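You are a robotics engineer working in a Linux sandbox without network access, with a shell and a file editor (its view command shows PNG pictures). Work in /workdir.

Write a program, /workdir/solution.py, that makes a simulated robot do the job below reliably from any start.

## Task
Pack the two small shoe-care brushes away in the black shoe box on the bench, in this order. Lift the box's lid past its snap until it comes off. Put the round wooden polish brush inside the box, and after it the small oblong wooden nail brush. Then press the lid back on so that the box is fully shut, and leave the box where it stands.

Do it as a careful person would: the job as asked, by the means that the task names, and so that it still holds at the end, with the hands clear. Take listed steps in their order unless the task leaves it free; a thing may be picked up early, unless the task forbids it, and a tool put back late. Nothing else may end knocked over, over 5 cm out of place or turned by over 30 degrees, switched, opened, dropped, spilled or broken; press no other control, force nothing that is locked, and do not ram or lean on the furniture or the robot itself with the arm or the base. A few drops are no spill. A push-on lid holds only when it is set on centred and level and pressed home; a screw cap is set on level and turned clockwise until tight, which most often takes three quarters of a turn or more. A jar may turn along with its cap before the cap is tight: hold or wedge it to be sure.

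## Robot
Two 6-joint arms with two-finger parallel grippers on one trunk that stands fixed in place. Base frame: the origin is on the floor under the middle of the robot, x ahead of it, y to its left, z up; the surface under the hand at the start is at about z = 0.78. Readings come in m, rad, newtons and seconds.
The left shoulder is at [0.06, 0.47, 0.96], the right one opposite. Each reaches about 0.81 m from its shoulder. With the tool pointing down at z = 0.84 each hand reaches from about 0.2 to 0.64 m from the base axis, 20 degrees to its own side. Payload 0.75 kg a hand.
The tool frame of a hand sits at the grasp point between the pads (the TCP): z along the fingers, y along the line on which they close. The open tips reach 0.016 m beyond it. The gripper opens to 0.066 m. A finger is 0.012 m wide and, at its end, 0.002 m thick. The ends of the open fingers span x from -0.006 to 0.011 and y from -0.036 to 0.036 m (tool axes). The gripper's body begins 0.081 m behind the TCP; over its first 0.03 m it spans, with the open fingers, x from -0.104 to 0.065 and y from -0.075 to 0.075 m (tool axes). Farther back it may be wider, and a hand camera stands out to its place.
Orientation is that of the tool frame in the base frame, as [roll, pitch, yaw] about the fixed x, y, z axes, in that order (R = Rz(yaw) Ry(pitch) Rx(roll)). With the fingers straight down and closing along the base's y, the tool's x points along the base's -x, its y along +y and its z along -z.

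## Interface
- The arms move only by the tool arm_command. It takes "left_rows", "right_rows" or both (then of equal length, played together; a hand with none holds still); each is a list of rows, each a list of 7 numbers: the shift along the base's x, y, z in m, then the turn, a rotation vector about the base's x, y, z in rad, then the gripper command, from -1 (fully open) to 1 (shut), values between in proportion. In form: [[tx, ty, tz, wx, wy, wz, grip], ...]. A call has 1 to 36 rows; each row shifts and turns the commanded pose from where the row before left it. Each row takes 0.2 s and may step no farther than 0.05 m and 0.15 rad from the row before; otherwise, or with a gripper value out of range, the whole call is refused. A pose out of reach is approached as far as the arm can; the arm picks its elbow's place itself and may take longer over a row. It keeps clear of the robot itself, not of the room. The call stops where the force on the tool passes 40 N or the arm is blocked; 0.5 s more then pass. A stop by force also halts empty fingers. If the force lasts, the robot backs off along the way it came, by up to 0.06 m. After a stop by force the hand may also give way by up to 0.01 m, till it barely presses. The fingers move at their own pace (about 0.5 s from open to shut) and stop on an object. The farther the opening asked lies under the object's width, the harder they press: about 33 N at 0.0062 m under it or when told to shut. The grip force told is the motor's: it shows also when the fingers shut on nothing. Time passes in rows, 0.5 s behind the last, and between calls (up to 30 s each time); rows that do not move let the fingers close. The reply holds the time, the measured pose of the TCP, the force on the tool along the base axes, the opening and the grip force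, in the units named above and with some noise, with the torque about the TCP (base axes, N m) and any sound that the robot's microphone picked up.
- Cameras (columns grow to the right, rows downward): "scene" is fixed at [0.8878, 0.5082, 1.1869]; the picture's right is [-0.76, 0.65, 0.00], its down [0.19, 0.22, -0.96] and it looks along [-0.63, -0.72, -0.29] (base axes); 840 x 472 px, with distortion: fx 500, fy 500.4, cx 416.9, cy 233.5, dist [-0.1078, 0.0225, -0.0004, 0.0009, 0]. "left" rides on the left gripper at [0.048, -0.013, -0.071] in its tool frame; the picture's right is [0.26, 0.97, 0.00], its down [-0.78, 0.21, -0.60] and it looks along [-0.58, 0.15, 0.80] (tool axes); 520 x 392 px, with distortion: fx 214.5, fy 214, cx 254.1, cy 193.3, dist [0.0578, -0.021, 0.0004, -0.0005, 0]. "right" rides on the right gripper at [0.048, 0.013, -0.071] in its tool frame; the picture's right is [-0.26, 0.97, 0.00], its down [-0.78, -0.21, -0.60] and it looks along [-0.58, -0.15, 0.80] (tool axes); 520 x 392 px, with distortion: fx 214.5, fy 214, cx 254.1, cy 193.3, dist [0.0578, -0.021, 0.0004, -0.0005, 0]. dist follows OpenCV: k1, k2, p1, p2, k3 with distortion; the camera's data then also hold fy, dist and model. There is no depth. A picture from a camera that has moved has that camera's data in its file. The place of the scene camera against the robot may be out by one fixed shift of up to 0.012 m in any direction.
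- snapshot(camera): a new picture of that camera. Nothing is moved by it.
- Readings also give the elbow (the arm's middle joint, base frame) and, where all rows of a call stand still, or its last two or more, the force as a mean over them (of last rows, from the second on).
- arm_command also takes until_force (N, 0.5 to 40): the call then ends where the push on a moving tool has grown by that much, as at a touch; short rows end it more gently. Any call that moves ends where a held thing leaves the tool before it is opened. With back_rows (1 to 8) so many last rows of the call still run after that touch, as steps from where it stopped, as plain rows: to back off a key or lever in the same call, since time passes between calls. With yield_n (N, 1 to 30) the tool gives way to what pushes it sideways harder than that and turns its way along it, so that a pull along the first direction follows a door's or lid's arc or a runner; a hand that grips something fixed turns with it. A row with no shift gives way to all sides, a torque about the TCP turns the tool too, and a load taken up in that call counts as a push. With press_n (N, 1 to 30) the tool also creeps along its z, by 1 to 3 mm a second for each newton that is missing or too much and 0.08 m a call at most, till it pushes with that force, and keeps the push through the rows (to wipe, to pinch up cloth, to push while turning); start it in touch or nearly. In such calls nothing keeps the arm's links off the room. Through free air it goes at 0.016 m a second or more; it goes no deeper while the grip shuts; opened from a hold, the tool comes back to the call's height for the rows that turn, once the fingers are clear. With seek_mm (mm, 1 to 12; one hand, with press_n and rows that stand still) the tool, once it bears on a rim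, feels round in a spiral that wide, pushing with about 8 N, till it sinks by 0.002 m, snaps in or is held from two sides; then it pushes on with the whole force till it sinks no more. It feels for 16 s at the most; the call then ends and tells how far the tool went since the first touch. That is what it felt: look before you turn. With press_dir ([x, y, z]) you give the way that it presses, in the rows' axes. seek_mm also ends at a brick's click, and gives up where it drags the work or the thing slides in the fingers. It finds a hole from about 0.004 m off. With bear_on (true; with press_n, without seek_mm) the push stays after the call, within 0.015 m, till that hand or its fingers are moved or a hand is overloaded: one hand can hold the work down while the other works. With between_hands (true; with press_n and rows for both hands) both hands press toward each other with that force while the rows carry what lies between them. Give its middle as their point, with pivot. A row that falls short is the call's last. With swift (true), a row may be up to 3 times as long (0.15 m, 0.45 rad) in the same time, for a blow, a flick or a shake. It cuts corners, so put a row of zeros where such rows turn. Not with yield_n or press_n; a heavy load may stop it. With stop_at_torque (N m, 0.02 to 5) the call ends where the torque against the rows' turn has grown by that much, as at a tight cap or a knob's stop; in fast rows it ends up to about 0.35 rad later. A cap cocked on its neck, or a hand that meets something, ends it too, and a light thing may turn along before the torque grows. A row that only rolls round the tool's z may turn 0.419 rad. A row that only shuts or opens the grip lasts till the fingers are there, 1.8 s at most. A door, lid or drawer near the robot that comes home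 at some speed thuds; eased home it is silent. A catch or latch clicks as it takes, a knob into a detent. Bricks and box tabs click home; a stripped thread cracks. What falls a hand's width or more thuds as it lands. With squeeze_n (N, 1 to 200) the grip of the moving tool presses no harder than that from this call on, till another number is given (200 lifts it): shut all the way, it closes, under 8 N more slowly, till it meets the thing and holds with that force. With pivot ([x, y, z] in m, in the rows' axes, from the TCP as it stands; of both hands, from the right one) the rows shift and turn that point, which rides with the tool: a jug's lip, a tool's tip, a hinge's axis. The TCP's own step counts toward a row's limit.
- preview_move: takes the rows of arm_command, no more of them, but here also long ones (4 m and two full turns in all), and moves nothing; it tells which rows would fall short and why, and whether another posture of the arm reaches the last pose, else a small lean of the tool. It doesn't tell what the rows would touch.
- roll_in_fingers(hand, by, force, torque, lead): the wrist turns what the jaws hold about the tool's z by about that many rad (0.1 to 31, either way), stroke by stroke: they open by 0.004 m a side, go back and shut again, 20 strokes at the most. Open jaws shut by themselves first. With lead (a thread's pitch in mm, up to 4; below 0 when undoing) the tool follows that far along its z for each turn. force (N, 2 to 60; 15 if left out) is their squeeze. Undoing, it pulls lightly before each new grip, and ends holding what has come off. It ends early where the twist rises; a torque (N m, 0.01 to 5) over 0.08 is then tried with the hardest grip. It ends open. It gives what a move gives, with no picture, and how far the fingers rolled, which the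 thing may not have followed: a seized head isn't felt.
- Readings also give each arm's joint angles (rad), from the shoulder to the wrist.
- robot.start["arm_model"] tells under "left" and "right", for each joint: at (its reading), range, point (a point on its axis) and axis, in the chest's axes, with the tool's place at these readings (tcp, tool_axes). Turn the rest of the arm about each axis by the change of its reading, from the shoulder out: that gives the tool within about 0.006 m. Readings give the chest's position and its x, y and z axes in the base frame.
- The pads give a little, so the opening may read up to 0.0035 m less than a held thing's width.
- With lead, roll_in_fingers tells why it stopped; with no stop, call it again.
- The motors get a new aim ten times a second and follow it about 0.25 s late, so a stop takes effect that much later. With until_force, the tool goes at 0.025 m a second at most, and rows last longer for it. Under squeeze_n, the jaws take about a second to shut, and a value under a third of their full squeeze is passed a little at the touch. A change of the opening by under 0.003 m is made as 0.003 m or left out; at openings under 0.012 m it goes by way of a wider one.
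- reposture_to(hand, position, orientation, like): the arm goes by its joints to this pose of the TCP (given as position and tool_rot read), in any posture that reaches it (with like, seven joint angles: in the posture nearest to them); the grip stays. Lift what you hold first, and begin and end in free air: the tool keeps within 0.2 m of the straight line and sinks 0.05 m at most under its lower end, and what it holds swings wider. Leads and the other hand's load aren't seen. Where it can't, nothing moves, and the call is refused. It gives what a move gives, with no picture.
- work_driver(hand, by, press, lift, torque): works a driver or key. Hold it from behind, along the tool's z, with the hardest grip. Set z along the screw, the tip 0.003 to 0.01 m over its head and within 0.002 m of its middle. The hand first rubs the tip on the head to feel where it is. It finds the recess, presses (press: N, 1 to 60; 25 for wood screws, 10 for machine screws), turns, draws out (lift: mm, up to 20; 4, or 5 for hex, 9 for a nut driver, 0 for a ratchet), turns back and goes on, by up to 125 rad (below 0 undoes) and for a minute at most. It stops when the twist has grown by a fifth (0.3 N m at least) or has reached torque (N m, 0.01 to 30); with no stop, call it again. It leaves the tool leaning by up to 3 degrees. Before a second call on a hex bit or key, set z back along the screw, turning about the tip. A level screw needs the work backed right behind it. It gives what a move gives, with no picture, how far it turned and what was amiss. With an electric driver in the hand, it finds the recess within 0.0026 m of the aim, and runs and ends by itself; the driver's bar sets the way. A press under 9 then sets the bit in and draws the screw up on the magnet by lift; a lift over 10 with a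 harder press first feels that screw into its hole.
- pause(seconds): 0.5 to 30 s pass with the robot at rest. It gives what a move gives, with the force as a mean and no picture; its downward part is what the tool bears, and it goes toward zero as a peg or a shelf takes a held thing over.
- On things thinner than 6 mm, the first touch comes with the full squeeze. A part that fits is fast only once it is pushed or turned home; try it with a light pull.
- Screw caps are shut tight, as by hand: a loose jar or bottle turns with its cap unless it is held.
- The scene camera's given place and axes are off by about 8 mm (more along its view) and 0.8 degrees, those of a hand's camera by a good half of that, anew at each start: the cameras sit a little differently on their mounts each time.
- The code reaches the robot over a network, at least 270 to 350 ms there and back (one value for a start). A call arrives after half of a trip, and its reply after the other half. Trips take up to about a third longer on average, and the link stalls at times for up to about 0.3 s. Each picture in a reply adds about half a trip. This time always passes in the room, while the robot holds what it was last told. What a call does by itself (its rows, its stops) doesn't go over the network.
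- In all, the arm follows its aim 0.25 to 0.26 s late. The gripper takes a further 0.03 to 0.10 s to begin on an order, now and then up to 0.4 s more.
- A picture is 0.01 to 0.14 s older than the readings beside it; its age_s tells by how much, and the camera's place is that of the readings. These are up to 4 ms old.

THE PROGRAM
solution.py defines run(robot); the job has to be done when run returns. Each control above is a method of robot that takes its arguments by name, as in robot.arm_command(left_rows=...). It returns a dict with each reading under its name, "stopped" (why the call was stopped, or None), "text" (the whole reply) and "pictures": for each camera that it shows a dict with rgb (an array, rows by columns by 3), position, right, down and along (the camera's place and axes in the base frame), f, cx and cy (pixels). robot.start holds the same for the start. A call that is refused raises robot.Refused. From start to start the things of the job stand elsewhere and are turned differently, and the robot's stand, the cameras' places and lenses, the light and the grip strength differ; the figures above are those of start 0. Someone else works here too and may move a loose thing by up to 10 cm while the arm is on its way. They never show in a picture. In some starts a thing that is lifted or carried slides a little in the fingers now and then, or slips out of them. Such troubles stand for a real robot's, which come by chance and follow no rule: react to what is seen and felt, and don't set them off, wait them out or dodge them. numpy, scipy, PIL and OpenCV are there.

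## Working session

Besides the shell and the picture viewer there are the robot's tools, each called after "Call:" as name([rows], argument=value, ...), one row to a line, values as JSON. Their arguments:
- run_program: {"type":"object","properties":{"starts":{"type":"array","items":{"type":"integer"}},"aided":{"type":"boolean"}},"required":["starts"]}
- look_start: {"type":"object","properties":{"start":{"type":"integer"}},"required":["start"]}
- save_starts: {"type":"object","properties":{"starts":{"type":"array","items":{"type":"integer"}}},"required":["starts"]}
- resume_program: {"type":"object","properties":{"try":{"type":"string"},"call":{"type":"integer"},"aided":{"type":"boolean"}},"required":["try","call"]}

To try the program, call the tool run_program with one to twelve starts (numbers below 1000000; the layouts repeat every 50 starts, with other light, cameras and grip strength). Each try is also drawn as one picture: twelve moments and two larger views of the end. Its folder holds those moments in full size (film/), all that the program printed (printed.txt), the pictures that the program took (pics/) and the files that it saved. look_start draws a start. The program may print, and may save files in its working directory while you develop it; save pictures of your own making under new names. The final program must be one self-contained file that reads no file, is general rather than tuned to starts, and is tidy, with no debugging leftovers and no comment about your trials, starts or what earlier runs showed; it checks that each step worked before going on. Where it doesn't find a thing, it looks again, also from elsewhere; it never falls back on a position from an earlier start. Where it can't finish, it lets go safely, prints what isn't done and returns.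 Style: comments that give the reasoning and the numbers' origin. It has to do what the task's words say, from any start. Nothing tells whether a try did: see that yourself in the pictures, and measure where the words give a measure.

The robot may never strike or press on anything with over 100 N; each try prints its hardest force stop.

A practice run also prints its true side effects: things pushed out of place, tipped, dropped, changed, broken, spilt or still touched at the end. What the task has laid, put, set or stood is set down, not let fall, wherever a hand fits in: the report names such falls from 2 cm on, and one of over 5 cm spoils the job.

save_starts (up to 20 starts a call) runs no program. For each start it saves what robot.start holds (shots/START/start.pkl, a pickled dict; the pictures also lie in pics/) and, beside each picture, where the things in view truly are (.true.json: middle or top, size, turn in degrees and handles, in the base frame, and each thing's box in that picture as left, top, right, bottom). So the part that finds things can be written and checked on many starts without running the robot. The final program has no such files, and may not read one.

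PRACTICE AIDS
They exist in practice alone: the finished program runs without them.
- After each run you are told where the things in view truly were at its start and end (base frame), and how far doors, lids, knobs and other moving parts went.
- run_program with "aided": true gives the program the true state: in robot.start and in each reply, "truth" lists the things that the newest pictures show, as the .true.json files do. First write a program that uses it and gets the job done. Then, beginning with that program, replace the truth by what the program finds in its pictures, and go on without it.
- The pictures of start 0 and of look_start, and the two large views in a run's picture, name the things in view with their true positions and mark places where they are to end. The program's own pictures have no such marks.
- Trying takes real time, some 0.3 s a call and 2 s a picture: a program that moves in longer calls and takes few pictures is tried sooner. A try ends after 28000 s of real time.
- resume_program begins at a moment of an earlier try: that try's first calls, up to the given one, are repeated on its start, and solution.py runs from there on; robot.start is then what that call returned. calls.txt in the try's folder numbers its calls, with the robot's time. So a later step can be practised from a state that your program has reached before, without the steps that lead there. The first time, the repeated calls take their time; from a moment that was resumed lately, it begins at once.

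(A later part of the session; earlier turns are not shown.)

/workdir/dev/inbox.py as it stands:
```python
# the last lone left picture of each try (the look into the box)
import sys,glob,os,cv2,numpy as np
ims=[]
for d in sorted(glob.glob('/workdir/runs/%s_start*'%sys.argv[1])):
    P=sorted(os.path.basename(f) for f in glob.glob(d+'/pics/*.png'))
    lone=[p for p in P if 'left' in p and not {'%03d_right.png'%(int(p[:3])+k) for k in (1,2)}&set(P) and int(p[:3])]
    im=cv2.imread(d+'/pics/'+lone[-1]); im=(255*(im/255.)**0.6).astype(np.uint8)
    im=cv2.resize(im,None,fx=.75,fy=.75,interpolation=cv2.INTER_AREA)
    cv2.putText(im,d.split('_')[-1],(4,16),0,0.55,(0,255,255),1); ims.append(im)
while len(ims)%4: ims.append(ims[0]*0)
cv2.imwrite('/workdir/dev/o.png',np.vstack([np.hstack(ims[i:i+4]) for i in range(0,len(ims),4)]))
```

View /workdir/dev/o.png

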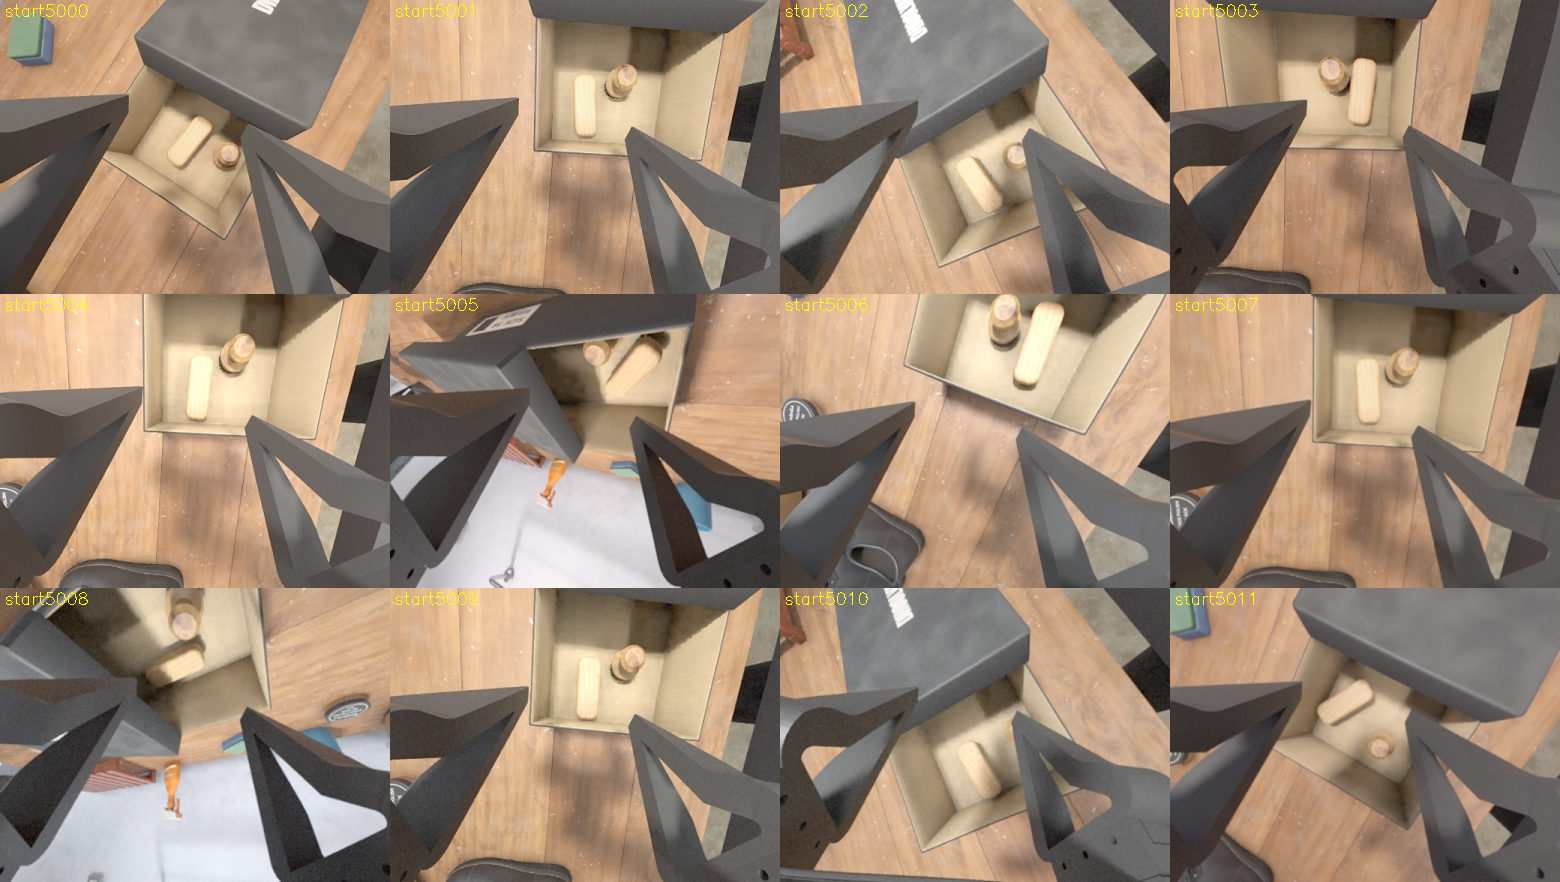

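Call:
run_program(starts=[5012,5013,5015,5016,5017,5018,5019,5020,5021,5022,5023,5024])

```text
start 5012: the program ran to its end; ended at 304 s after 141 calls; force stops 0; side effects: none; picture: runs/067_start5012/film.png
truly, at the start (base frame, m): shoe box middle [0.46, -0.05, 0.838], turned -90.0 degrees; round polish brush middle [0.626, 0.158, 0.811], turned -107.0 degrees; nail brush middle [0.305, 0.202, 0.797], turned -180.0 degrees; box lid middle [0.46, -0.05, 0.882], turned -90.0 degrees
truly, at the end (base frame, m): shoe box middle [0.464, -0.041, 0.838], turned -90.0 degrees; box lid middle [0.464, -0.041, 0.882], turned -90.0 degrees
Done.

start 5013: the program ran to its end; ended at 302 s after 144 calls; force stops 0; side effects: none; picture: runs/067_start5013/film.png
truly, at the start (base frame, m): shoe box middle [0.46, -0.15, 0.838], turned -90.0 degrees; round polish brush middle [0.505, 0.221, 0.811], turned -42.0 degrees; nail brush middle [0.528, 0.106, 0.797], turned -108.0 degrees; box lid middle [0.46, -0.15, 0.882], turned -90.0 degrees
truly, at the end (base frame, m): shoe box middle [0.461, -0.153, 0.838], turned -91.0 degrees; box lid middle [0.461, -0.153, 0.882], turned -91.0 degrees
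Done.

start 5015: the program ran to its end; ended at 395 s after 183 calls; force stops 0; side effects: none; picture: runs/067_start5015/film.png
truly, at the start (base frame, m): shoe box middle [0.46, -0.1, 0.838], turned -90.0 degrees; round polish brush middle [0.619, 0.138, 0.811], turned 152.0 degrees; nail brush middle [0.379, 0.211, 0.797], turned -96.0 degrees; box lid middle [0.46, -0.1, 0.882], turned -90.0 degrees
truly, at the end (base frame, m): shoe box middle [0.464, -0.093, 0.838], turned -90.0 degrees; box lid middle [0.464, -0.093, 0.882], turned -90.0 degrees
truly, parts that move: left bench drawer slides from 0 (shut) to 320 (open) mm: 0 at the start, 0 to 0 on the way, 0 at the end
Setback: the round polish brush is not where it was
Setback: the round polish brush cannot be reached
Done.

start 5016: the program ran to its end; ended at 294 s after 139 calls; force stops 0; side effects: none; picture: runs/067_start5016/film.png
truly, at the start (base frame, m): shoe box middle [0.46, -0.1, 0.838], turned -90.0 degrees; round polish brush middle [0.484, 0.155, 0.811], turned -153.0 degrees; nail brush middle [0.369, 0.194, 0.797], turned -52.0 degrees; box lid middle [0.46, -0.1, 0.882], turned -90.0 degrees
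truly, at the end (base frame, m): shoe box middle [0.467, -0.096, 0.838], turned -90.0 degrees; box lid middle [0.467, -0.096, 0.882], turned -90.0 degrees
Done.

start 5017: the program ran to its end; ended at 291 s after 143 calls; force stops 0; side effects: none; picture: runs/067_start5017/film.png
truly, at the start (base frame, m): shoe box middle [0.51, -0.1, 0.838], turned -90.0 degrees; round polish brush middle [0.637, 0.165, 0.811], turned 93.0 degrees; nail brush middle [0.501, 0.193, 0.797], turned 92.0 degrees; box lid middle [0.51, -0.1, 0.882], turned -90.0 degrees
truly, at the end (base frame, m): shoe box middle [0.513, -0.097, 0.838], turned -90.0 degrees; box lid middle [0.513, -0.097, 0.882], turned -90.0 degrees; right bench drawer middle [0.497, -0.51, 0.672], slid to 0.0 (shut 0.0, open 0.32); left bench drawer middle [0.498, 0.15, 0.672], slid to 0.0 (shut 0.0, open 0.32)
truly, parts that move: right bench drawer slides from 0 (shut) to 320 (open) mm: 0 at the start, 0 to 0 on the way, 0 at the end; left bench drawer slides from 0 (shut) to 320 (open) mm: 0 at the start, 0 to 0 on the way, 0 at the end
Done.

start 5018: the program ran to its end; ended at 300 s after 140 calls; force stops 0; side effects: none; picture: runs/067_start5018/film.png
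truly, at the start (base frame, m): shoe box middle [0.46, -0.05, 0.838], turned -90.0 degrees; round polish brush middle [0.536, 0.15, 0.811], turned -44.0 degrees; nail brush middle [0.305, 0.255, 0.797], turned -107.0 degrees; box lid middle [0.46, -0.05, 0.882], turned -90.0 degrees
truly, at the end (base frame, m): shoe box middle [0.465, -0.039, 0.838], turned -90.0 degrees; box lid middle [0.465, -0.039, 0.882], turned -90.0 degrees
truly, parts that move: left bench drawer slides from 0 (shut) to 320 (open) mm: 0 at the start, 0 to 0 on the way, 0 at the end
Done.

start 5019: the program ran to its end; ended at 316 s after 146 calls; force stops 0; side effects: none; picture: runs/067_start5019/film.png
truly, at the start (base frame, m): shoe box middle [0.46, -0.15, 0.838], turned -90.0 degrees; round polish brush middle [0.565, 0.051, 0.811], turned 3.0 degrees; nail brush middle [0.353, 0.089, 0.797], turned -53.0 degrees; box lid middle [0.46, -0.15, 0.882], turned -90.0 degrees
truly, at the end (base frame, m): shoe box middle [0.465, -0.14, 0.838], turned -89.0 degrees; box lid middle [0.465, -0.14, 0.882], turned -89.0 degrees
Setback: stopped in row 8 (right hand): the held thing left the tool
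Setback: the round polish brush is not where it was
Done.

start 5020: the program ran to its end; ended at 351 s after 164 calls; force stops 0; side effects: none; picture: runs/067_start5020/film.png
truly, at the start (base frame, m): shoe box middle [0.51, -0.1, 0.838], turned -90.0 degrees; round polish brush middle [0.59, 0.26, 0.811], turned 132.0 degrees; nail brush middle [0.545, 0.104, 0.797], turned 171.0 degrees; box lid middle [0.51, -0.1, 0.882], turned -90.0 degrees
truly, at the end (base frame, m): shoe box middle [0.515, -0.092, 0.838], turned -90.0 degrees; box lid middle [0.515, -0.092, 0.882], turned -90.0 degrees
truly, parts that move: left bench drawer slides from 0 (shut) to 320 (open) mm: 0 at the start, 0 to 0 on the way, 0 at the end
Setback: the nail brush cannot be reached
Done.

start 5021: the program ran to its end; ended at 317 s after 149 calls; force stops 0; side effects: none; picture: runs/067_start5021/film.png
truly, at the start (base frame, m): shoe box middle [0.46, -0.15, 0.838], turned -90.0 degrees; round polish brush middle [0.522, 0.107, 0.811], turned -19.0 degrees; nail brush middle [0.488, 0.206, 0.797], turned -89.0 degrees; box lid middle [0.46, -0.15, 0.882], turned -90.0 degrees; left bench drawer middle [0.448, 0.1, 0.672], slid to 0.0 (shut 0.0, open 0.32)
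truly, at the end (base frame, m): shoe box middle [0.463, -0.141, 0.838], turned -90.0 degrees; box lid middle [0.463, -0.141, 0.882], turned -91.0 degrees; right bench drawer middle [0.448, -0.56, 0.672], slid to 0.0 (shut 0.0, open 0.32); left bench drawer middle [0.448, 0.1, 0.672], slid to 0.0 (shut 0.0, open 0.32)
truly, parts that move: left bench drawer slides from 0 (shut) to 320 (open) mm: 0 at the start, 0 to 0 on the way, 0 at the end; right bench drawer slides from 0 (shut) to 320 (open) mm: 0 at the start, 0 to 0 on the way, 0 at the end
Setback: the nail brush is not where it was
Done.

start 5022: the program ran to its end; ended at 311 s after 144 calls; force stops 0; side effects: none; picture: runs/067_start5022/film.png
truly, at the start (base frame, m): shoe box middle [0.46, -0.05, 0.838], turned -90.0 degrees; round polish brush middle [0.482, 0.343, 0.811], turned 179.0 degrees; nail brush middle [0.477, 0.231, 0.797], turned -58.0 degrees; box lid middle [0.46, -0.05, 0.882], turned -90.0 degrees; black school shoe middle [0.611, 0.437, 0.822], turned -89.0 degrees
truly, at the end (base frame, m): shoe box middle [0.464, -0.038, 0.838], turned -89.0 degrees; box lid middle [0.464, -0.038, 0.882], turned -89.0 degrees
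truly, parts that move: left bench drawer slides from 0 (shut) to 320 (open) mm: 0 at the start, 0 to 0 on the way, 0 at the end
Done.

start 5023: the program ran to its end; ended at 299 s after 149 calls; force stops 0; side effects: none; picture: runs/067_start5023/film.png
truly, at the start (base frame, m): shoe box middle [0.46, -0.05, 0.838], turned -90.0 degrees; round polish brush middle [0.512, 0.163, 0.811], turned 94.0 degrees; nail brush middle [0.366, 0.31, 0.797], turned 146.0 degrees; box lid middle [0.46, -0.05, 0.882], turned -90.0 degrees
truly, at the end (base frame, m): shoe box middle [0.455, -0.064, 0.838], turned -88.0 degrees; box lid middle [0.455, -0.064, 0.882], turned -88.0 degrees; right bench drawer middle [0.448, -0.46, 0.672], slid to 0.0 (shut 0.0, open 0.32); left bench drawer middle [0.448, 0.2, 0.672], slid to 0.0 (shut 0.0, open 0.32)
truly, parts that move: right bench drawer slides from 0 (shut) to 320 (open) mm: 0 at the start, 0 to 0 on the way, 0 at the end; left bench drawer slides from 0 (shut) to 320 (open) mm: 0 at the start, 0 to 0 on the way, 0 at the end
Done.

start 5024: the program ran to its end; ended at 305 s after 141 calls; force stops 0; side effects: none; picture: runs/067_start5024/film.png
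truly, at the start (base frame, m): shoe box middle [0.46, -0.15, 0.838], turned -90.0 degrees; round polish brush middle [0.564, 0.075, 0.811], turned -7.0 degrees; nail brush middle [0.297, 0.095, 0.797], turned 74.0 degrees; box lid middle [0.46, -0.15, 0.882], turned -90.0 degrees
truly, at the end (base frame, m): shoe box middle [0.461, -0.143, 0.838], turned -89.0 degrees; box lid middle [0.461, -0.143, 0.882], turned -90.0 degrees
Done.
```

```bash
cd /workdir; python3 dev/inbox.py 067
```

```text
(no output)
```

View /workdir/dev/o.png

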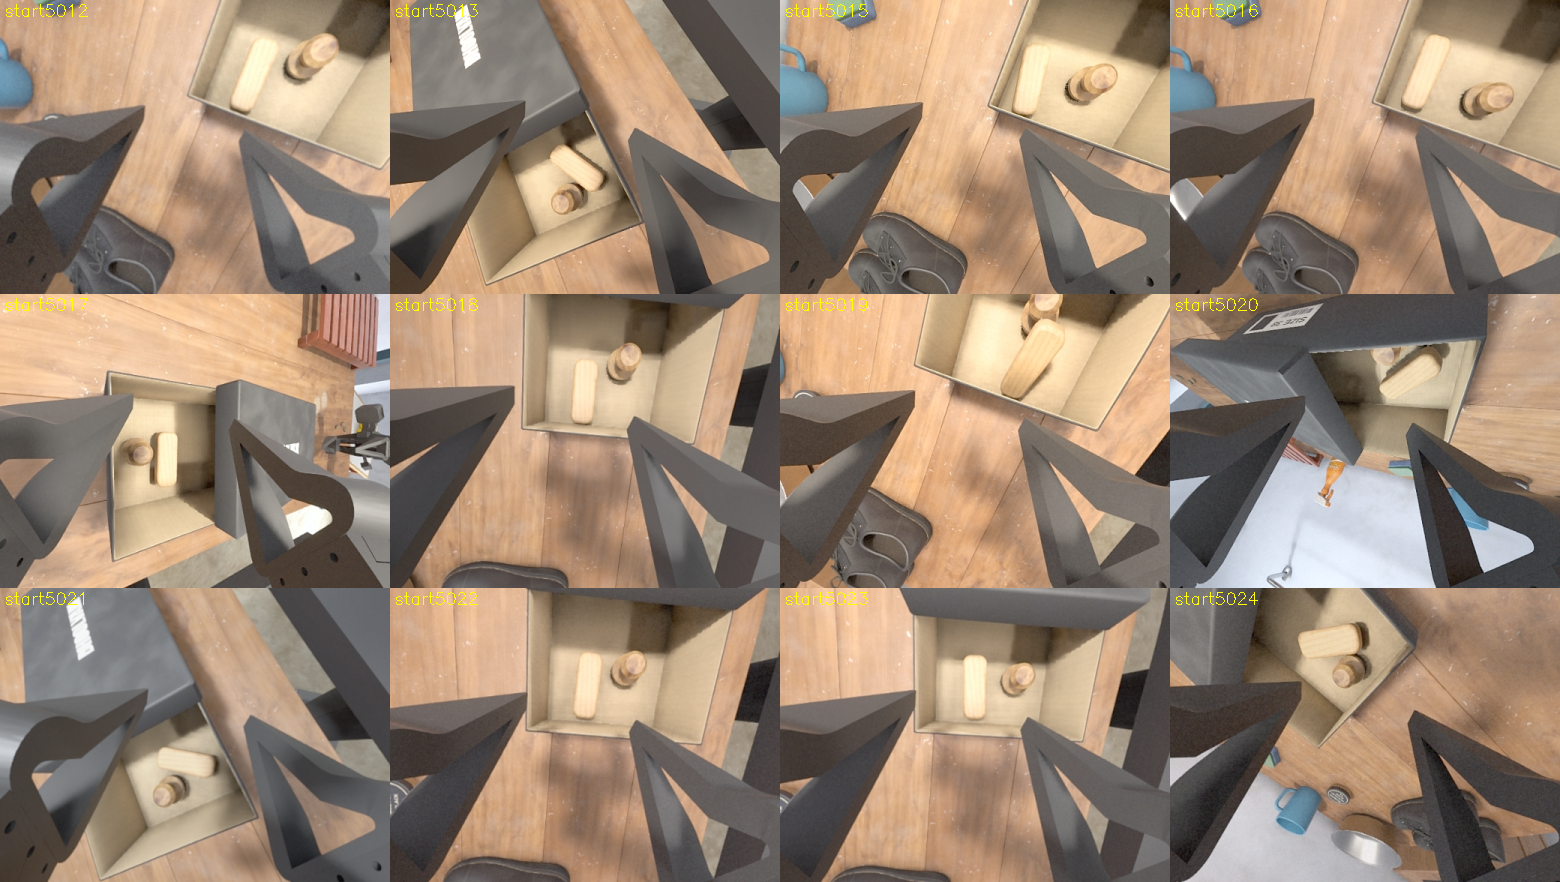

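View /workdir/runs/067_start5020/film.png

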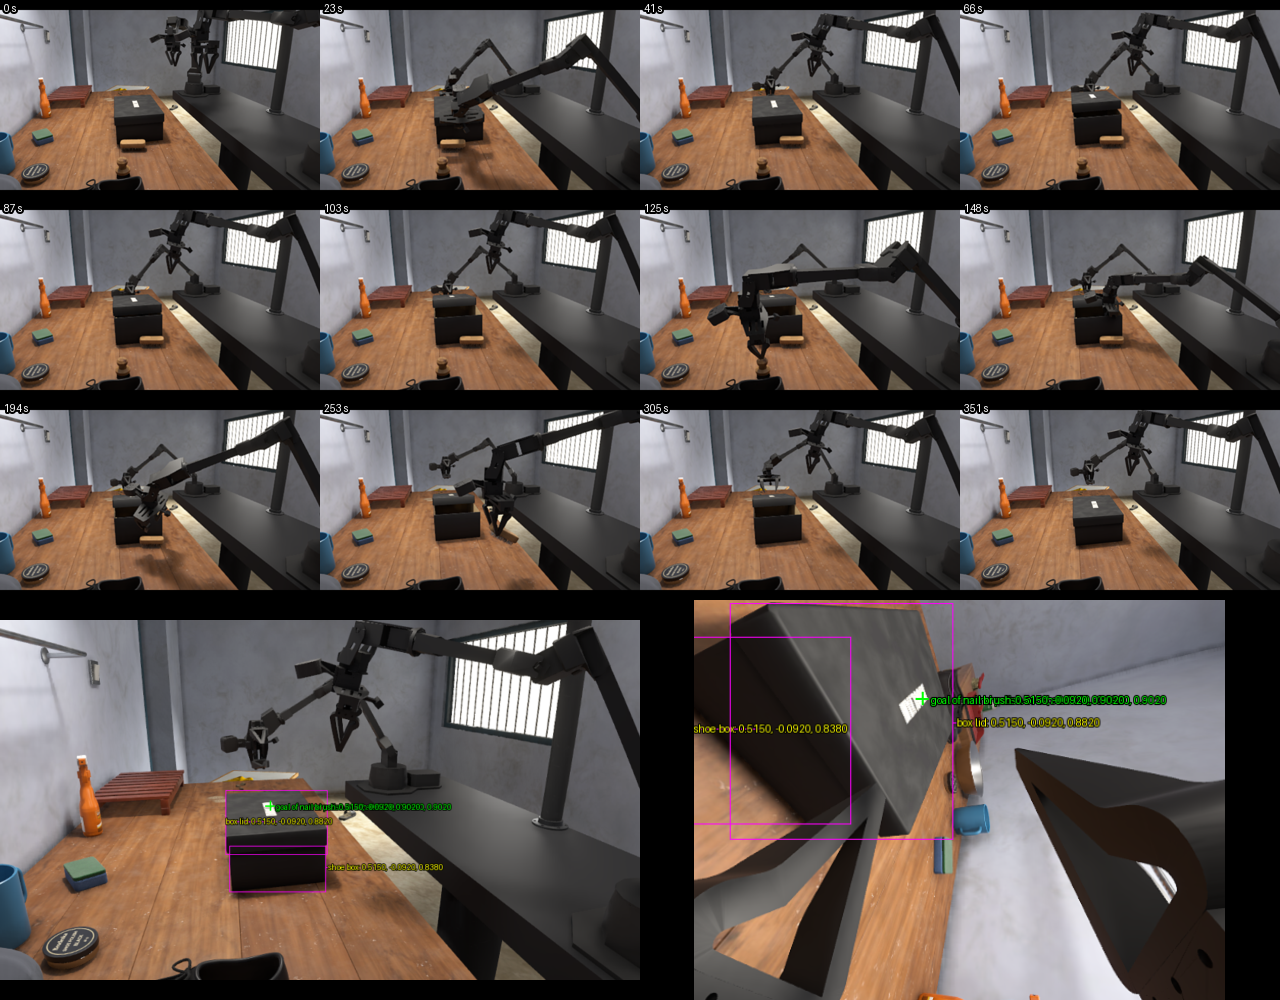

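Call:
run_program(starts=[5027,5028,5029,5030,5031,5032,5033,5034,5035,5036,5037,5038])

```text
start 5027: the program ran to its end; ended at 317 s after 144 calls; force stops 0; side effects: none; picture: runs/068_start5027/film.png
truly, at the start (base frame, m): shoe box middle [0.46, -0.15, 0.838], turned -90.0 degrees; round polish brush middle [0.622, 0.142, 0.811], turned -94.0 degrees; nail brush middle [0.314, 0.128, 0.797], turned 163.0 degrees; box lid middle [0.46, -0.15, 0.882], turned -90.0 degrees
truly, at the end (base frame, m): shoe box middle [0.46, -0.148, 0.838], turned -89.0 degrees; box lid middle [0.46, -0.148, 0.882], turned -89.0 degrees
truly, parts that move: left bench drawer slides from 0 (shut) to 320 (open) mm: 0 at the start, 0 to 0 on the way, 0 at the end
Done.

start 5028: the program ran to its end; ended at 302 s after 141 calls; force stops 0; side effects: none; picture: runs/068_start5028/film.png
truly, at the start (base frame, m): shoe box middle [0.51, -0.05, 0.838], turned -90.0 degrees; round polish brush middle [0.642, 0.203, 0.811], turned 62.0 degrees; nail brush middle [0.35, 0.113, 0.797], turned -145.0 degrees; box lid middle [0.51, -0.05, 0.882], turned -90.0 degrees
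truly, at the end (base frame, m): shoe box middle [0.514, -0.051, 0.838], turned -89.0 degrees; box lid middle [0.514, -0.051, 0.882], turned -89.0 degrees
truly, parts that move: right bench drawer slides from 0 (shut) to 320 (open) mm: 0 at the start, 0 to 0 on the way, 0 at the end; left bench drawer slides from 0 (shut) to 320 (open) mm: 0 at the start, 0 to 0 on the way, 0 at the end
Done.

start 5029: the program ran to its end; ended at 354 s after 165 calls; force stops 0; side effects: none; picture: runs/068_start5029/film.png
truly, at the start (base frame, m): shoe box middle [0.46, -0.1, 0.838], turned -90.0 degrees; round polish brush middle [0.578, 0.121, 0.811], turned -39.0 degrees; nail brush middle [0.396, 0.287, 0.797], turned -13.0 degrees; box lid middle [0.46, -0.1, 0.882], turned -90.0 degrees
truly, at the end (base frame, m): shoe box middle [0.461, -0.093, 0.838], turned -91.0 degrees; box lid middle [0.461, -0.093, 0.882], turned -91.0 degrees
truly, parts that move: left bench drawer slides from 0 (shut) to 320 (open) mm: 0 at the start, 0 to 0 on the way, 0 at the end
Setback: the round polish brush is not where it was
Setback: stopped in row 4 (left hand): the held thing left the tool
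Done.

start 5030: the program ran to its end; ended at 308 s after 144 calls; force stops 0; side effects: none; picture: runs/068_start5030/film.png
truly, at the start (base frame, m): shoe box middle [0.46, -0.1, 0.838], turned -90.0 degrees; round polish brush middle [0.594, 0.141, 0.811], turned 9.0 degrees; nail brush middle [0.382, 0.147, 0.797], turned 7.0 degrees; box lid middle [0.46, -0.1, 0.882], turned -90.0 degrees
truly, at the end (base frame, m): shoe box middle [0.463, -0.089, 0.838], turned -91.0 degrees; box lid middle [0.463, -0.089, 0.882], turned -91.0 degrees
Done.

start 5031: the program ran to its end; ended at 297 s after 137 calls; force stops 0; side effects: none; picture: runs/068_start5031/film.png
truly, at the start (base frame, m): shoe box middle [0.51, -0.1, 0.838], turned -90.0 degrees; round polish brush middle [0.548, 0.275, 0.811], turned -150.0 degrees; nail brush middle [0.368, 0.15, 0.797], turned -71.0 degrees; box lid middle [0.51, -0.1, 0.882], turned -90.0 degrees; crumb of dried mud middle [0.565, -0.77, 0.786], turned -50.0 degrees; crumb of dried mud middle [0.556, -0.847, 0.787], turned 30.0 degrees; crumb of dried mud middle [0.578, -0.819, 0.785], turned -10.0 degrees
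truly, at the end (base frame, m): shoe box middle [0.514, -0.102, 0.838], turned -90.0 degrees; box lid middle [0.514, -0.102, 0.882], turned -90.0 degrees
truly, parts that move: left bench drawer slides from 0 (shut) to 320 (open) mm: 0 at the start, 0 to 0 on the way, 0 at the end
Done.

start 5032: the program ran to its end; ended at 312 s after 141 calls; force stops 0; side effects: nail brush was let fall 3 cm into its place; picture: runs/068_start5032/film.png
truly, at the start (base frame, m): shoe box middle [0.46, -0.15, 0.838], turned -90.0 degrees; round polish brush middle [0.551, 0.083, 0.811], turned -39.0 degrees; nail brush middle [0.493, 0.191, 0.797], turned -34.0 degrees; box lid middle [0.46, -0.15, 0.882], turned -90.0 degrees
truly, at the end (base frame, m): shoe box middle [0.463, -0.144, 0.838], turned -90.0 degrees; box lid middle [0.463, -0.144, 0.882], turned -90.0 degrees
Done.

start 5033: the program ran to its end; ended at 300 s after 143 calls; force stops 2, the hardest at 40 N; side effects: nail brush was let fall 3 cm into its place; picture: runs/068_start5033/film.png
truly, at the start (base frame, m): shoe box middle [0.51, -0.1, 0.838], turned -90.0 degrees; round polish brush middle [0.593, 0.166, 0.811], turned -99.0 degrees; nail brush middle [0.369, 0.185, 0.797], turned 27.0 degrees; box lid middle [0.51, -0.1, 0.882], turned -90.0 degrees
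truly, at the end (base frame, m): shoe box middle [0.517, -0.097, 0.838], turned -91.0 degrees; box lid middle [0.517, -0.097, 0.882], turned -91.0 degrees
truly, parts that move: right bench drawer slides from 0 (shut) to 320 (open) mm: 0 at the start, 0 to 0 on the way, 0 at the end; left bench drawer slides from 0 (shut) to 320 (open) mm: 0 at the start, 0 to 0 on the way, 0 at the end
Setback: the round polish brush is not where it was
Done.

start 5034: the program ran to its end; ended at 301 s after 140 calls; force stops 0; side effects: none; picture: runs/068_start5034/film.png
truly, at the start (base frame, m): shoe box middle [0.46, -0.1, 0.838], turned -90.0 degrees; round polish brush middle [0.556, 0.107, 0.811], turned 82.0 degrees; nail brush middle [0.265, 0.104, 0.797], turned -113.0 degrees; box lid middle [0.46, -0.1, 0.882], turned -90.0 degrees
truly, at the end (base frame, m): shoe box middle [0.467, -0.097, 0.838], turned -90.0 degrees; box lid middle [0.467, -0.097, 0.882], turned -90.0 degrees
truly, parts that move: left bench drawer slides from 0 (shut) to 320 (open) mm: 0 at the start, 0 to 0 on the way, 0 at the end
Done.

start 5035: the program ran to its end; ended at 318 s after 147 calls; force stops 0; side effects: none; picture: runs/068_start5035/film.png
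truly, at the start (base frame, m): shoe box middle [0.46, -0.05, 0.838], turned -90.0 degrees; round polish brush middle [0.581, 0.167, 0.811], turned -126.0 degrees; nail brush middle [0.278, 0.19, 0.797], turned 97.0 degrees; box lid middle [0.46, -0.05, 0.882], turned -90.0 degrees
truly, at the end (base frame, m): shoe box middle [0.469, -0.047, 0.838], turned -90.0 degrees; box lid middle [0.469, -0.047, 0.882], turned -90.0 degrees
truly, parts that move: left bench drawer slides from 0 (shut) to 320 (open) mm: 0 at the start, 0 to 0 on the way, 0 at the end
Setback: the nail brush is not where it was
Done.

start 5036: the program ran to its end; ended at 314 s after 150 calls; force stops 0; side effects: none; picture: runs/068_start5036/film.png
truly, at the start (base frame, m): shoe box middle [0.51, -0.1, 0.838], turned -90.0 degrees; round polish brush middle [0.594, 0.101, 0.811], turned 41.0 degrees; nail brush middle [0.482, 0.157, 0.797], turned 117.0 degrees; box lid middle [0.51, -0.1, 0.882], turned -90.0 degrees
truly, at the end (base frame, m): shoe box middle [0.513, -0.096, 0.838], turned -89.0 degrees; box lid middle [0.513, -0.096, 0.882], turned -89.0 degrees
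truly, parts that move: right bench drawer slides from 0 (shut) to 320 (open) mm: 0 at the start, 0 to 0 on the way, 0 at the end; left bench drawer slides from 0 (shut) to 320 (open) mm: 0 at the start, 0 to 0 on the way, 0 at the end
Setback: the nail brush is not where it was
Done.

start 5037: the program ran to its end; ended at 316 s after 152 calls; force stops 0; side effects: none; picture: runs/068_start5037/film.png
truly, at the start (base frame, m): shoe box middle [0.46, -0.1, 0.838], turned -90.0 degrees; round polish brush middle [0.523, 0.189, 0.811], turned 59.0 degrees; nail brush middle [0.303, 0.1, 0.797], turned 110.0 degrees; box lid middle [0.46, -0.1, 0.882], turned -90.0 degrees
truly, at the end (base frame, m): shoe box middle [0.461, -0.099, 0.838], turned -90.0 degrees; box lid middle [0.461, -0.099, 0.882], turned -90.0 degrees
Setback: the round polish brush is not where it was
Done.

start 5038: the program ran to its end; ended at 315 s after 148 calls; force stops 0; side effects: none; picture: runs/068_start5038/film.png
truly, at the start (base frame, m): shoe box middle [0.46, -0.1, 0.838], turned -90.0 degrees; round polish brush middle [0.559, 0.18, 0.811], turned -170.0 degrees; nail brush middle [0.341, 0.178, 0.797], turned 45.0 degrees; box lid middle [0.46, -0.1, 0.882], turned -90.0 degrees
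truly, at the end (base frame, m): shoe box middle [0.459, -0.098, 0.838], turned -90.0 degrees; box lid middle [0.459, -0.098, 0.882], turned -90.0 degrees
truly, parts that move: left bench drawer slides from 0 (shut) to 320 (open) mm: 0 at the start, 0 to 0 on the way, 0 at the end
Setback: the nail brush is not where it was
Done.
```

```bash
cd /workdir; python3 dev/inbox.py 068
```

```text
(no output)
```

View /workdir/dev/o.png

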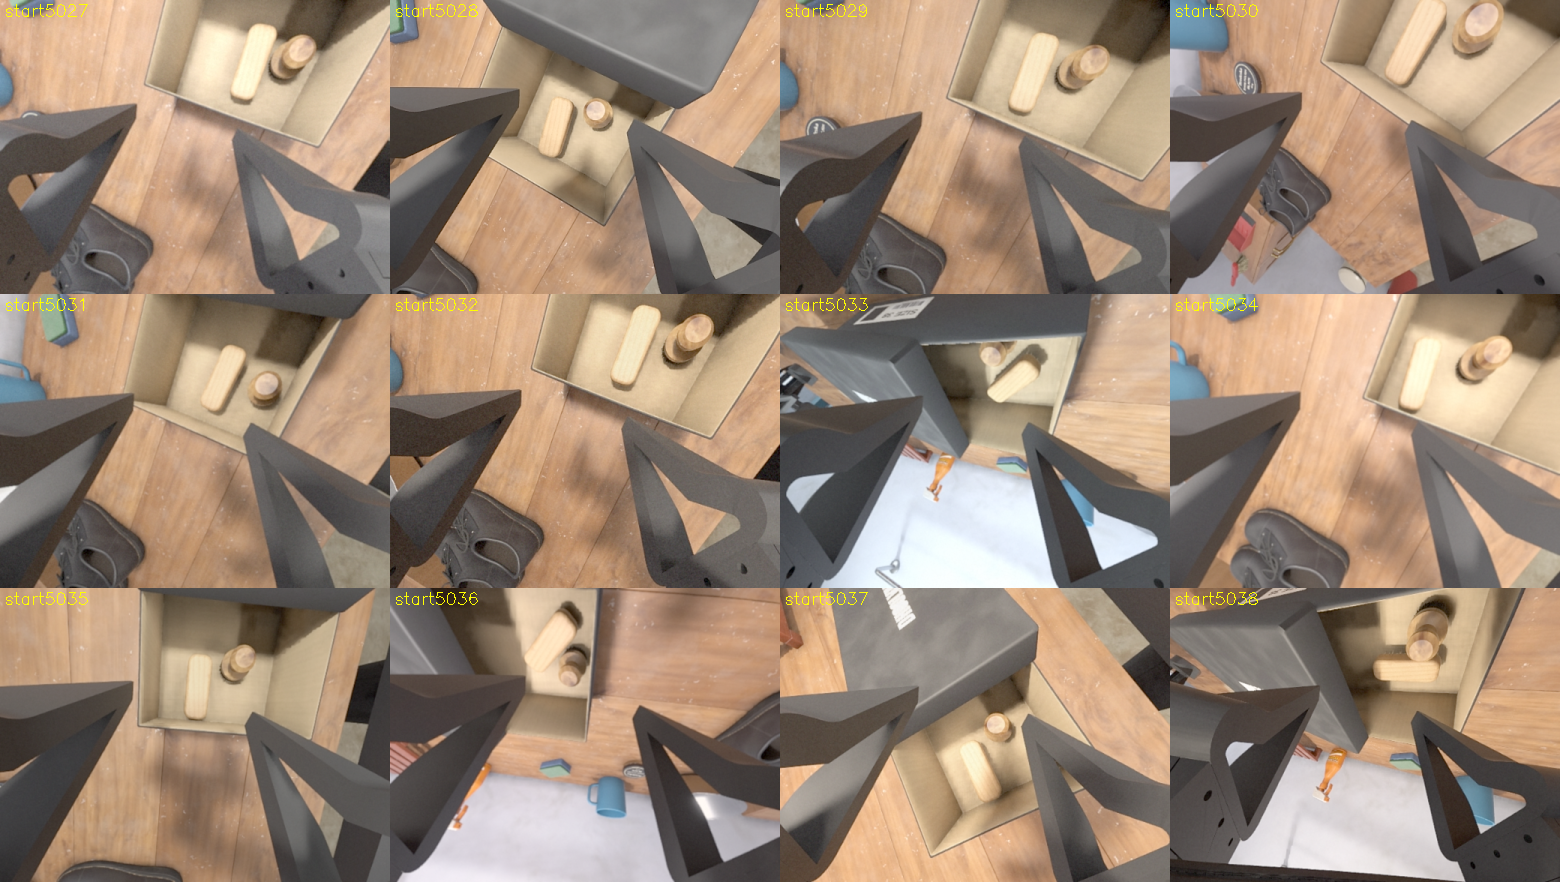

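Call:
run_program(starts=[5039,5040,5064,5076,5094,5091,5082,5083,5070,5065,5072,5099])

```text
start 5039: the program ran to its end; ended at 319 s after 148 calls; force stops 0; side effects: nail brush was let fall 3 cm into its place; picture: runs/069_start5039/film.png
truly, at the start (base frame, m): shoe box middle [0.46, -0.1, 0.838], turned -90.0 degrees; round polish brush middle [0.571, 0.195, 0.811], turned 146.0 degrees; nail brush middle [0.309, 0.108, 0.797], turned 5.0 degrees; box lid middle [0.46, -0.1, 0.882], turned -90.0 degrees
truly, at the end (base frame, m): shoe box middle [0.463, -0.096, 0.838], turned -89.0 degrees; box lid middle [0.463, -0.096, 0.882], turned -89.0 degrees
truly, parts that move: left bench drawer slides from 0 (shut) to 320 (open) mm: 0 at the start, 0 to 0 on the way, 0 at the end
Setback: a pose was out of reach
Done.

start 5040: the program ran to its end; ended at 297 s after 141 calls; force stops 0; side effects: none; picture: runs/069_start5040/film.png
truly, at the start (base frame, m): shoe box middle [0.46, -0.1, 0.838], turned -90.0 degrees; round polish brush middle [0.538, 0.195, 0.811], turned 23.0 degrees; nail brush middle [0.332, 0.102, 0.797], turned 9.0 degrees; box lid middle [0.46, -0.1, 0.882], turned -90.0 degrees
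truly, at the end (base frame, m): shoe box middle [0.467, -0.092, 0.838], turned -90.0 degrees; box lid middle [0.467, -0.092, 0.882], turned -90.0 degrees
truly, parts that move: left bench drawer slides from 0 (shut) to 320 (open) mm: 0 at the start, 0 to 0 on the way, 0 at the end
Done.

start 5064: the program ran to its end; ended at 287 s after 137 calls; force stops 0; side effects: nail brush was let fall 3 cm into its place; picture: runs/069_start5064/film.png
truly, at the start (base frame, m): shoe box middle [0.51, -0.15, 0.838], turned -90.0 degrees; round polish brush middle [0.605, 0.058, 0.811], turned 24.0 degrees; nail brush middle [0.572, 0.17, 0.797], turned -169.0 degrees; box lid middle [0.51, -0.15, 0.882], turned -90.0 degrees
truly, at the end (base frame, m): shoe box middle [0.507, -0.143, 0.838], turned -90.0 degrees; box lid middle [0.507, -0.143, 0.882], turned -90.0 degrees
truly, parts that move: left bench drawer slides from 0 (shut) to 320 (open) mm: 0 at the start, 0 to 0 on the way, 0 at the end
Done.

start 5076: the program ran to its end; ended at 314 s after 148 calls; force stops 0; side effects: none; picture: runs/069_start5076/film.png
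truly, at the start (base frame, m): shoe box middle [0.46, -0.1, 0.838], turned -90.0 degrees; round polish brush middle [0.608, 0.08, 0.811], turned -22.0 degrees; nail brush middle [0.36, 0.191, 0.797], turned -147.0 degrees; box lid middle [0.46, -0.1, 0.882], turned -90.0 degrees
truly, at the end (base frame, m): shoe box middle [0.463, -0.1, 0.838], turned -90.0 degrees; box lid middle [0.463, -0.1, 0.882], turned -90.0 degrees
Setback: the nail brush is not where it was
Done.

start 5094: the program ran to its end; ended at 302 s after 146 calls; force stops 0; side effects: none; picture: runs/069_start5094/film.png
truly, at the start (base frame, m): shoe box middle [0.51, -0.1, 0.838], turned -90.0 degrees; round polish brush middle [0.639, 0.173, 0.811], turned -170.0 degrees; nail brush middle [0.382, 0.187, 0.797], turned -77.0 degrees; crumb of dried mud middle [0.565, -0.77, 0.786], turned -50.0 degrees; box lid middle [0.51, -0.1, 0.882], turned -90.0 degrees; crumb of dried mud middle [0.556, -0.847, 0.787], turned 30.0 degrees; crumb of dried mud middle [0.578, -0.819, 0.785], turned -10.0 degrees
truly, at the end (base frame, m): shoe box middle [0.511, -0.097, 0.838], turned -90.0 degrees; box lid middle [0.511, -0.097, 0.882], turned -90.0 degrees
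truly, parts that move: left bench drawer slides from 0 (shut) to 320 (open) mm: 0 at the start, 0 to 0 on the way, 0 at the end
Setback: the round polish brush is not where it was
Done.

start 5091: the program ran to its end; ended at 295 s after 141 calls; force stops 0; side effects: nail brush was let fall 3 cm into its place; picture: runs/069_start5091/film.png
truly, at the start (base frame, m): shoe box middle [0.46, -0.15, 0.838], turned -90.0 degrees; round polish brush middle [0.547, 0.113, 0.811], turned 29.0 degrees; nail brush middle [0.306, 0.105, 0.797], turned 12.0 degrees; box lid middle [0.46, -0.15, 0.882], turned -90.0 degrees
truly, at the end (base frame, m): shoe box middle [0.46, -0.147, 0.838], turned -90.0 degrees; box lid middle [0.46, -0.147, 0.882], turned -90.0 degrees
truly, parts that move: left bench drawer slides from 0 (shut) to 320 (open) mm: 0 at the start, 0 to 0 on the way, 0 at the end
Done.

start 5082: the program ran to its end; ended at 315 s after 150 calls; force stops 0; side effects: nail brush was let fall 4 cm into its place; picture: runs/069_start5082/film.png
truly, at the start (base frame, m): shoe box middle [0.46, -0.15, 0.838], turned -90.0 degrees; round polish brush middle [0.551, 0.083, 0.811], turned -39.0 degrees; nail brush middle [0.493, 0.191, 0.797], turned -34.0 degrees; box lid middle [0.46, -0.15, 0.882], turned -90.0 degrees
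truly, at the end (base frame, m): shoe box middle [0.462, -0.151, 0.838], turned -91.0 degrees; box lid middle [0.462, -0.151, 0.882], turned -91.0 degrees
truly, parts that move: left bench drawer slides from 0 (shut) to 320 (open) mm: 0 at the start, 0 to 0 on the way, 0 at the end
Done.

start 5083: the program ran to its end; ended at 282 s after 142 calls; force stops 0; side effects: none; picture: runs/069_start5083/film.png
truly, at the start (base frame, m): shoe box middle [0.51, -0.1, 0.838], turned -90.0 degrees; round polish brush middle [0.593, 0.166, 0.811], turned -99.0 degrees; nail brush middle [0.369, 0.185, 0.797], turned 27.0 degrees; box lid middle [0.51, -0.1, 0.882], turned -90.0 degrees
truly, at the end (base frame, m): shoe box middle [0.516, -0.093, 0.838], turned -90.0 degrees; box lid middle [0.516, -0.093, 0.882], turned -90.0 degrees
truly, parts that move: left bench drawer slides from 0 (shut) to 320 (open) mm: 0 at the start, 0 to 0 on the way, 0 at the end
Done.

start 5070: the program ran to its end; ended at 291 s after 143 calls; force stops 0; side effects: nail brush was let fall 3 cm into its place; picture: runs/069_start5070/film.png
truly, at the start (base frame, m): shoe box middle [0.51, -0.1, 0.838], turned -90.0 degrees; round polish brush middle [0.59, 0.26, 0.811], turned 132.0 degrees; nail brush middle [0.545, 0.104, 0.797], turned 171.0 degrees; box lid middle [0.51, -0.1, 0.882], turned -90.0 degrees
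truly, at the end (base frame, m): shoe box middle [0.516, -0.086, 0.838], turned -90.0 degrees; box lid middle [0.516, -0.086, 0.882], turned -90.0 degrees
truly, parts that move: right bench drawer slides from 0 (shut) to 320 (open) mm: 0 at the start, 0 to 0 on the way, 0 at the end; left bench drawer slides from 0 (shut) to 320 (open) mm: 0 at the start, 0 to 0 on the way, 0 at the end
Done.

start 5065: the program ran to its end; ended at 316 s after 149 calls; force stops 0; side effects: none; picture: runs/069_start5065/film.png
truly, at the start (base frame, m): shoe box middle [0.46, -0.1, 0.838], turned -90.0 degrees; round polish brush middle [0.619, 0.138, 0.811], turned 152.0 degrees; nail brush middle [0.379, 0.211, 0.797], turned -96.0 degrees; box lid middle [0.46, -0.1, 0.882], turned -90.0 degrees
truly, at the end (base frame, m): shoe box middle [0.463, -0.098, 0.838], turned -90.0 degrees; box lid middle [0.463, -0.098, 0.882], turned -90.0 degrees
Setback: the round polish brush is not where it was
Done.

start 5072: the program ran to its end; ended at 293 s after 140 calls; force stops 0; side effects: none; picture: runs/069_start5072/film.png
truly, at the start (base frame, m): shoe box middle [0.46, -0.05, 0.838], turned -90.0 degrees; round polish brush middle [0.482, 0.343, 0.811], turned 179.0 degrees; nail brush middle [0.477, 0.231, 0.797], turned -58.0 degrees; box lid middle [0.46, -0.05, 0.882], turned -90.0 degrees
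truly, at the end (base frame, m): shoe box middle [0.463, -0.047, 0.838], turned -89.0 degrees; box lid middle [0.463, -0.047, 0.882], turned -89.0 degrees; right bench drawer middle [0.447, -0.46, 0.672], slid to 0.0 (shut 0.0, open 0.32); left bench drawer middle [0.448, 0.2, 0.672], slid to 0.0 (shut 0.0, open 0.32)
truly, parts that move: right bench drawer slides from 0 (shut) to 320 (open) mm: 0 at the start, 0 to 0 on the way, 0 at the end; left bench drawer slides from 0 (shut) to 320 (open) mm: 0 at the start, 0 to 0 on the way, 0 at the end
Done.

start 5099: the program ran to its end; ended at 312 s after 148 calls; force stops 0; side effects: none; picture: runs/069_start5099/film.png
truly, at the start (base frame, m): shoe box middle [0.46, -0.15, 0.838], turned -90.0 degrees; round polish brush middle [0.563, 0.145, 0.811], turned 47.0 degrees; nail brush middle [0.435, 0.187, 0.797], turned -137.0 degrees; box lid middle [0.46, -0.15, 0.882], turned -90.0 degrees
truly, at the end (base frame, m): shoe box middle [0.461, -0.142, 0.838], turned -90.0 degrees; box lid middle [0.461, -0.142, 0.882], turned -90.0 degrees
truly, parts that move: left bench drawer slides from 0 (shut) to 320 (open) mm: 0 at the start, 0 to 0 on the way, 0 at the end
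Setback: the round polish brush is not where it was
Done.
```

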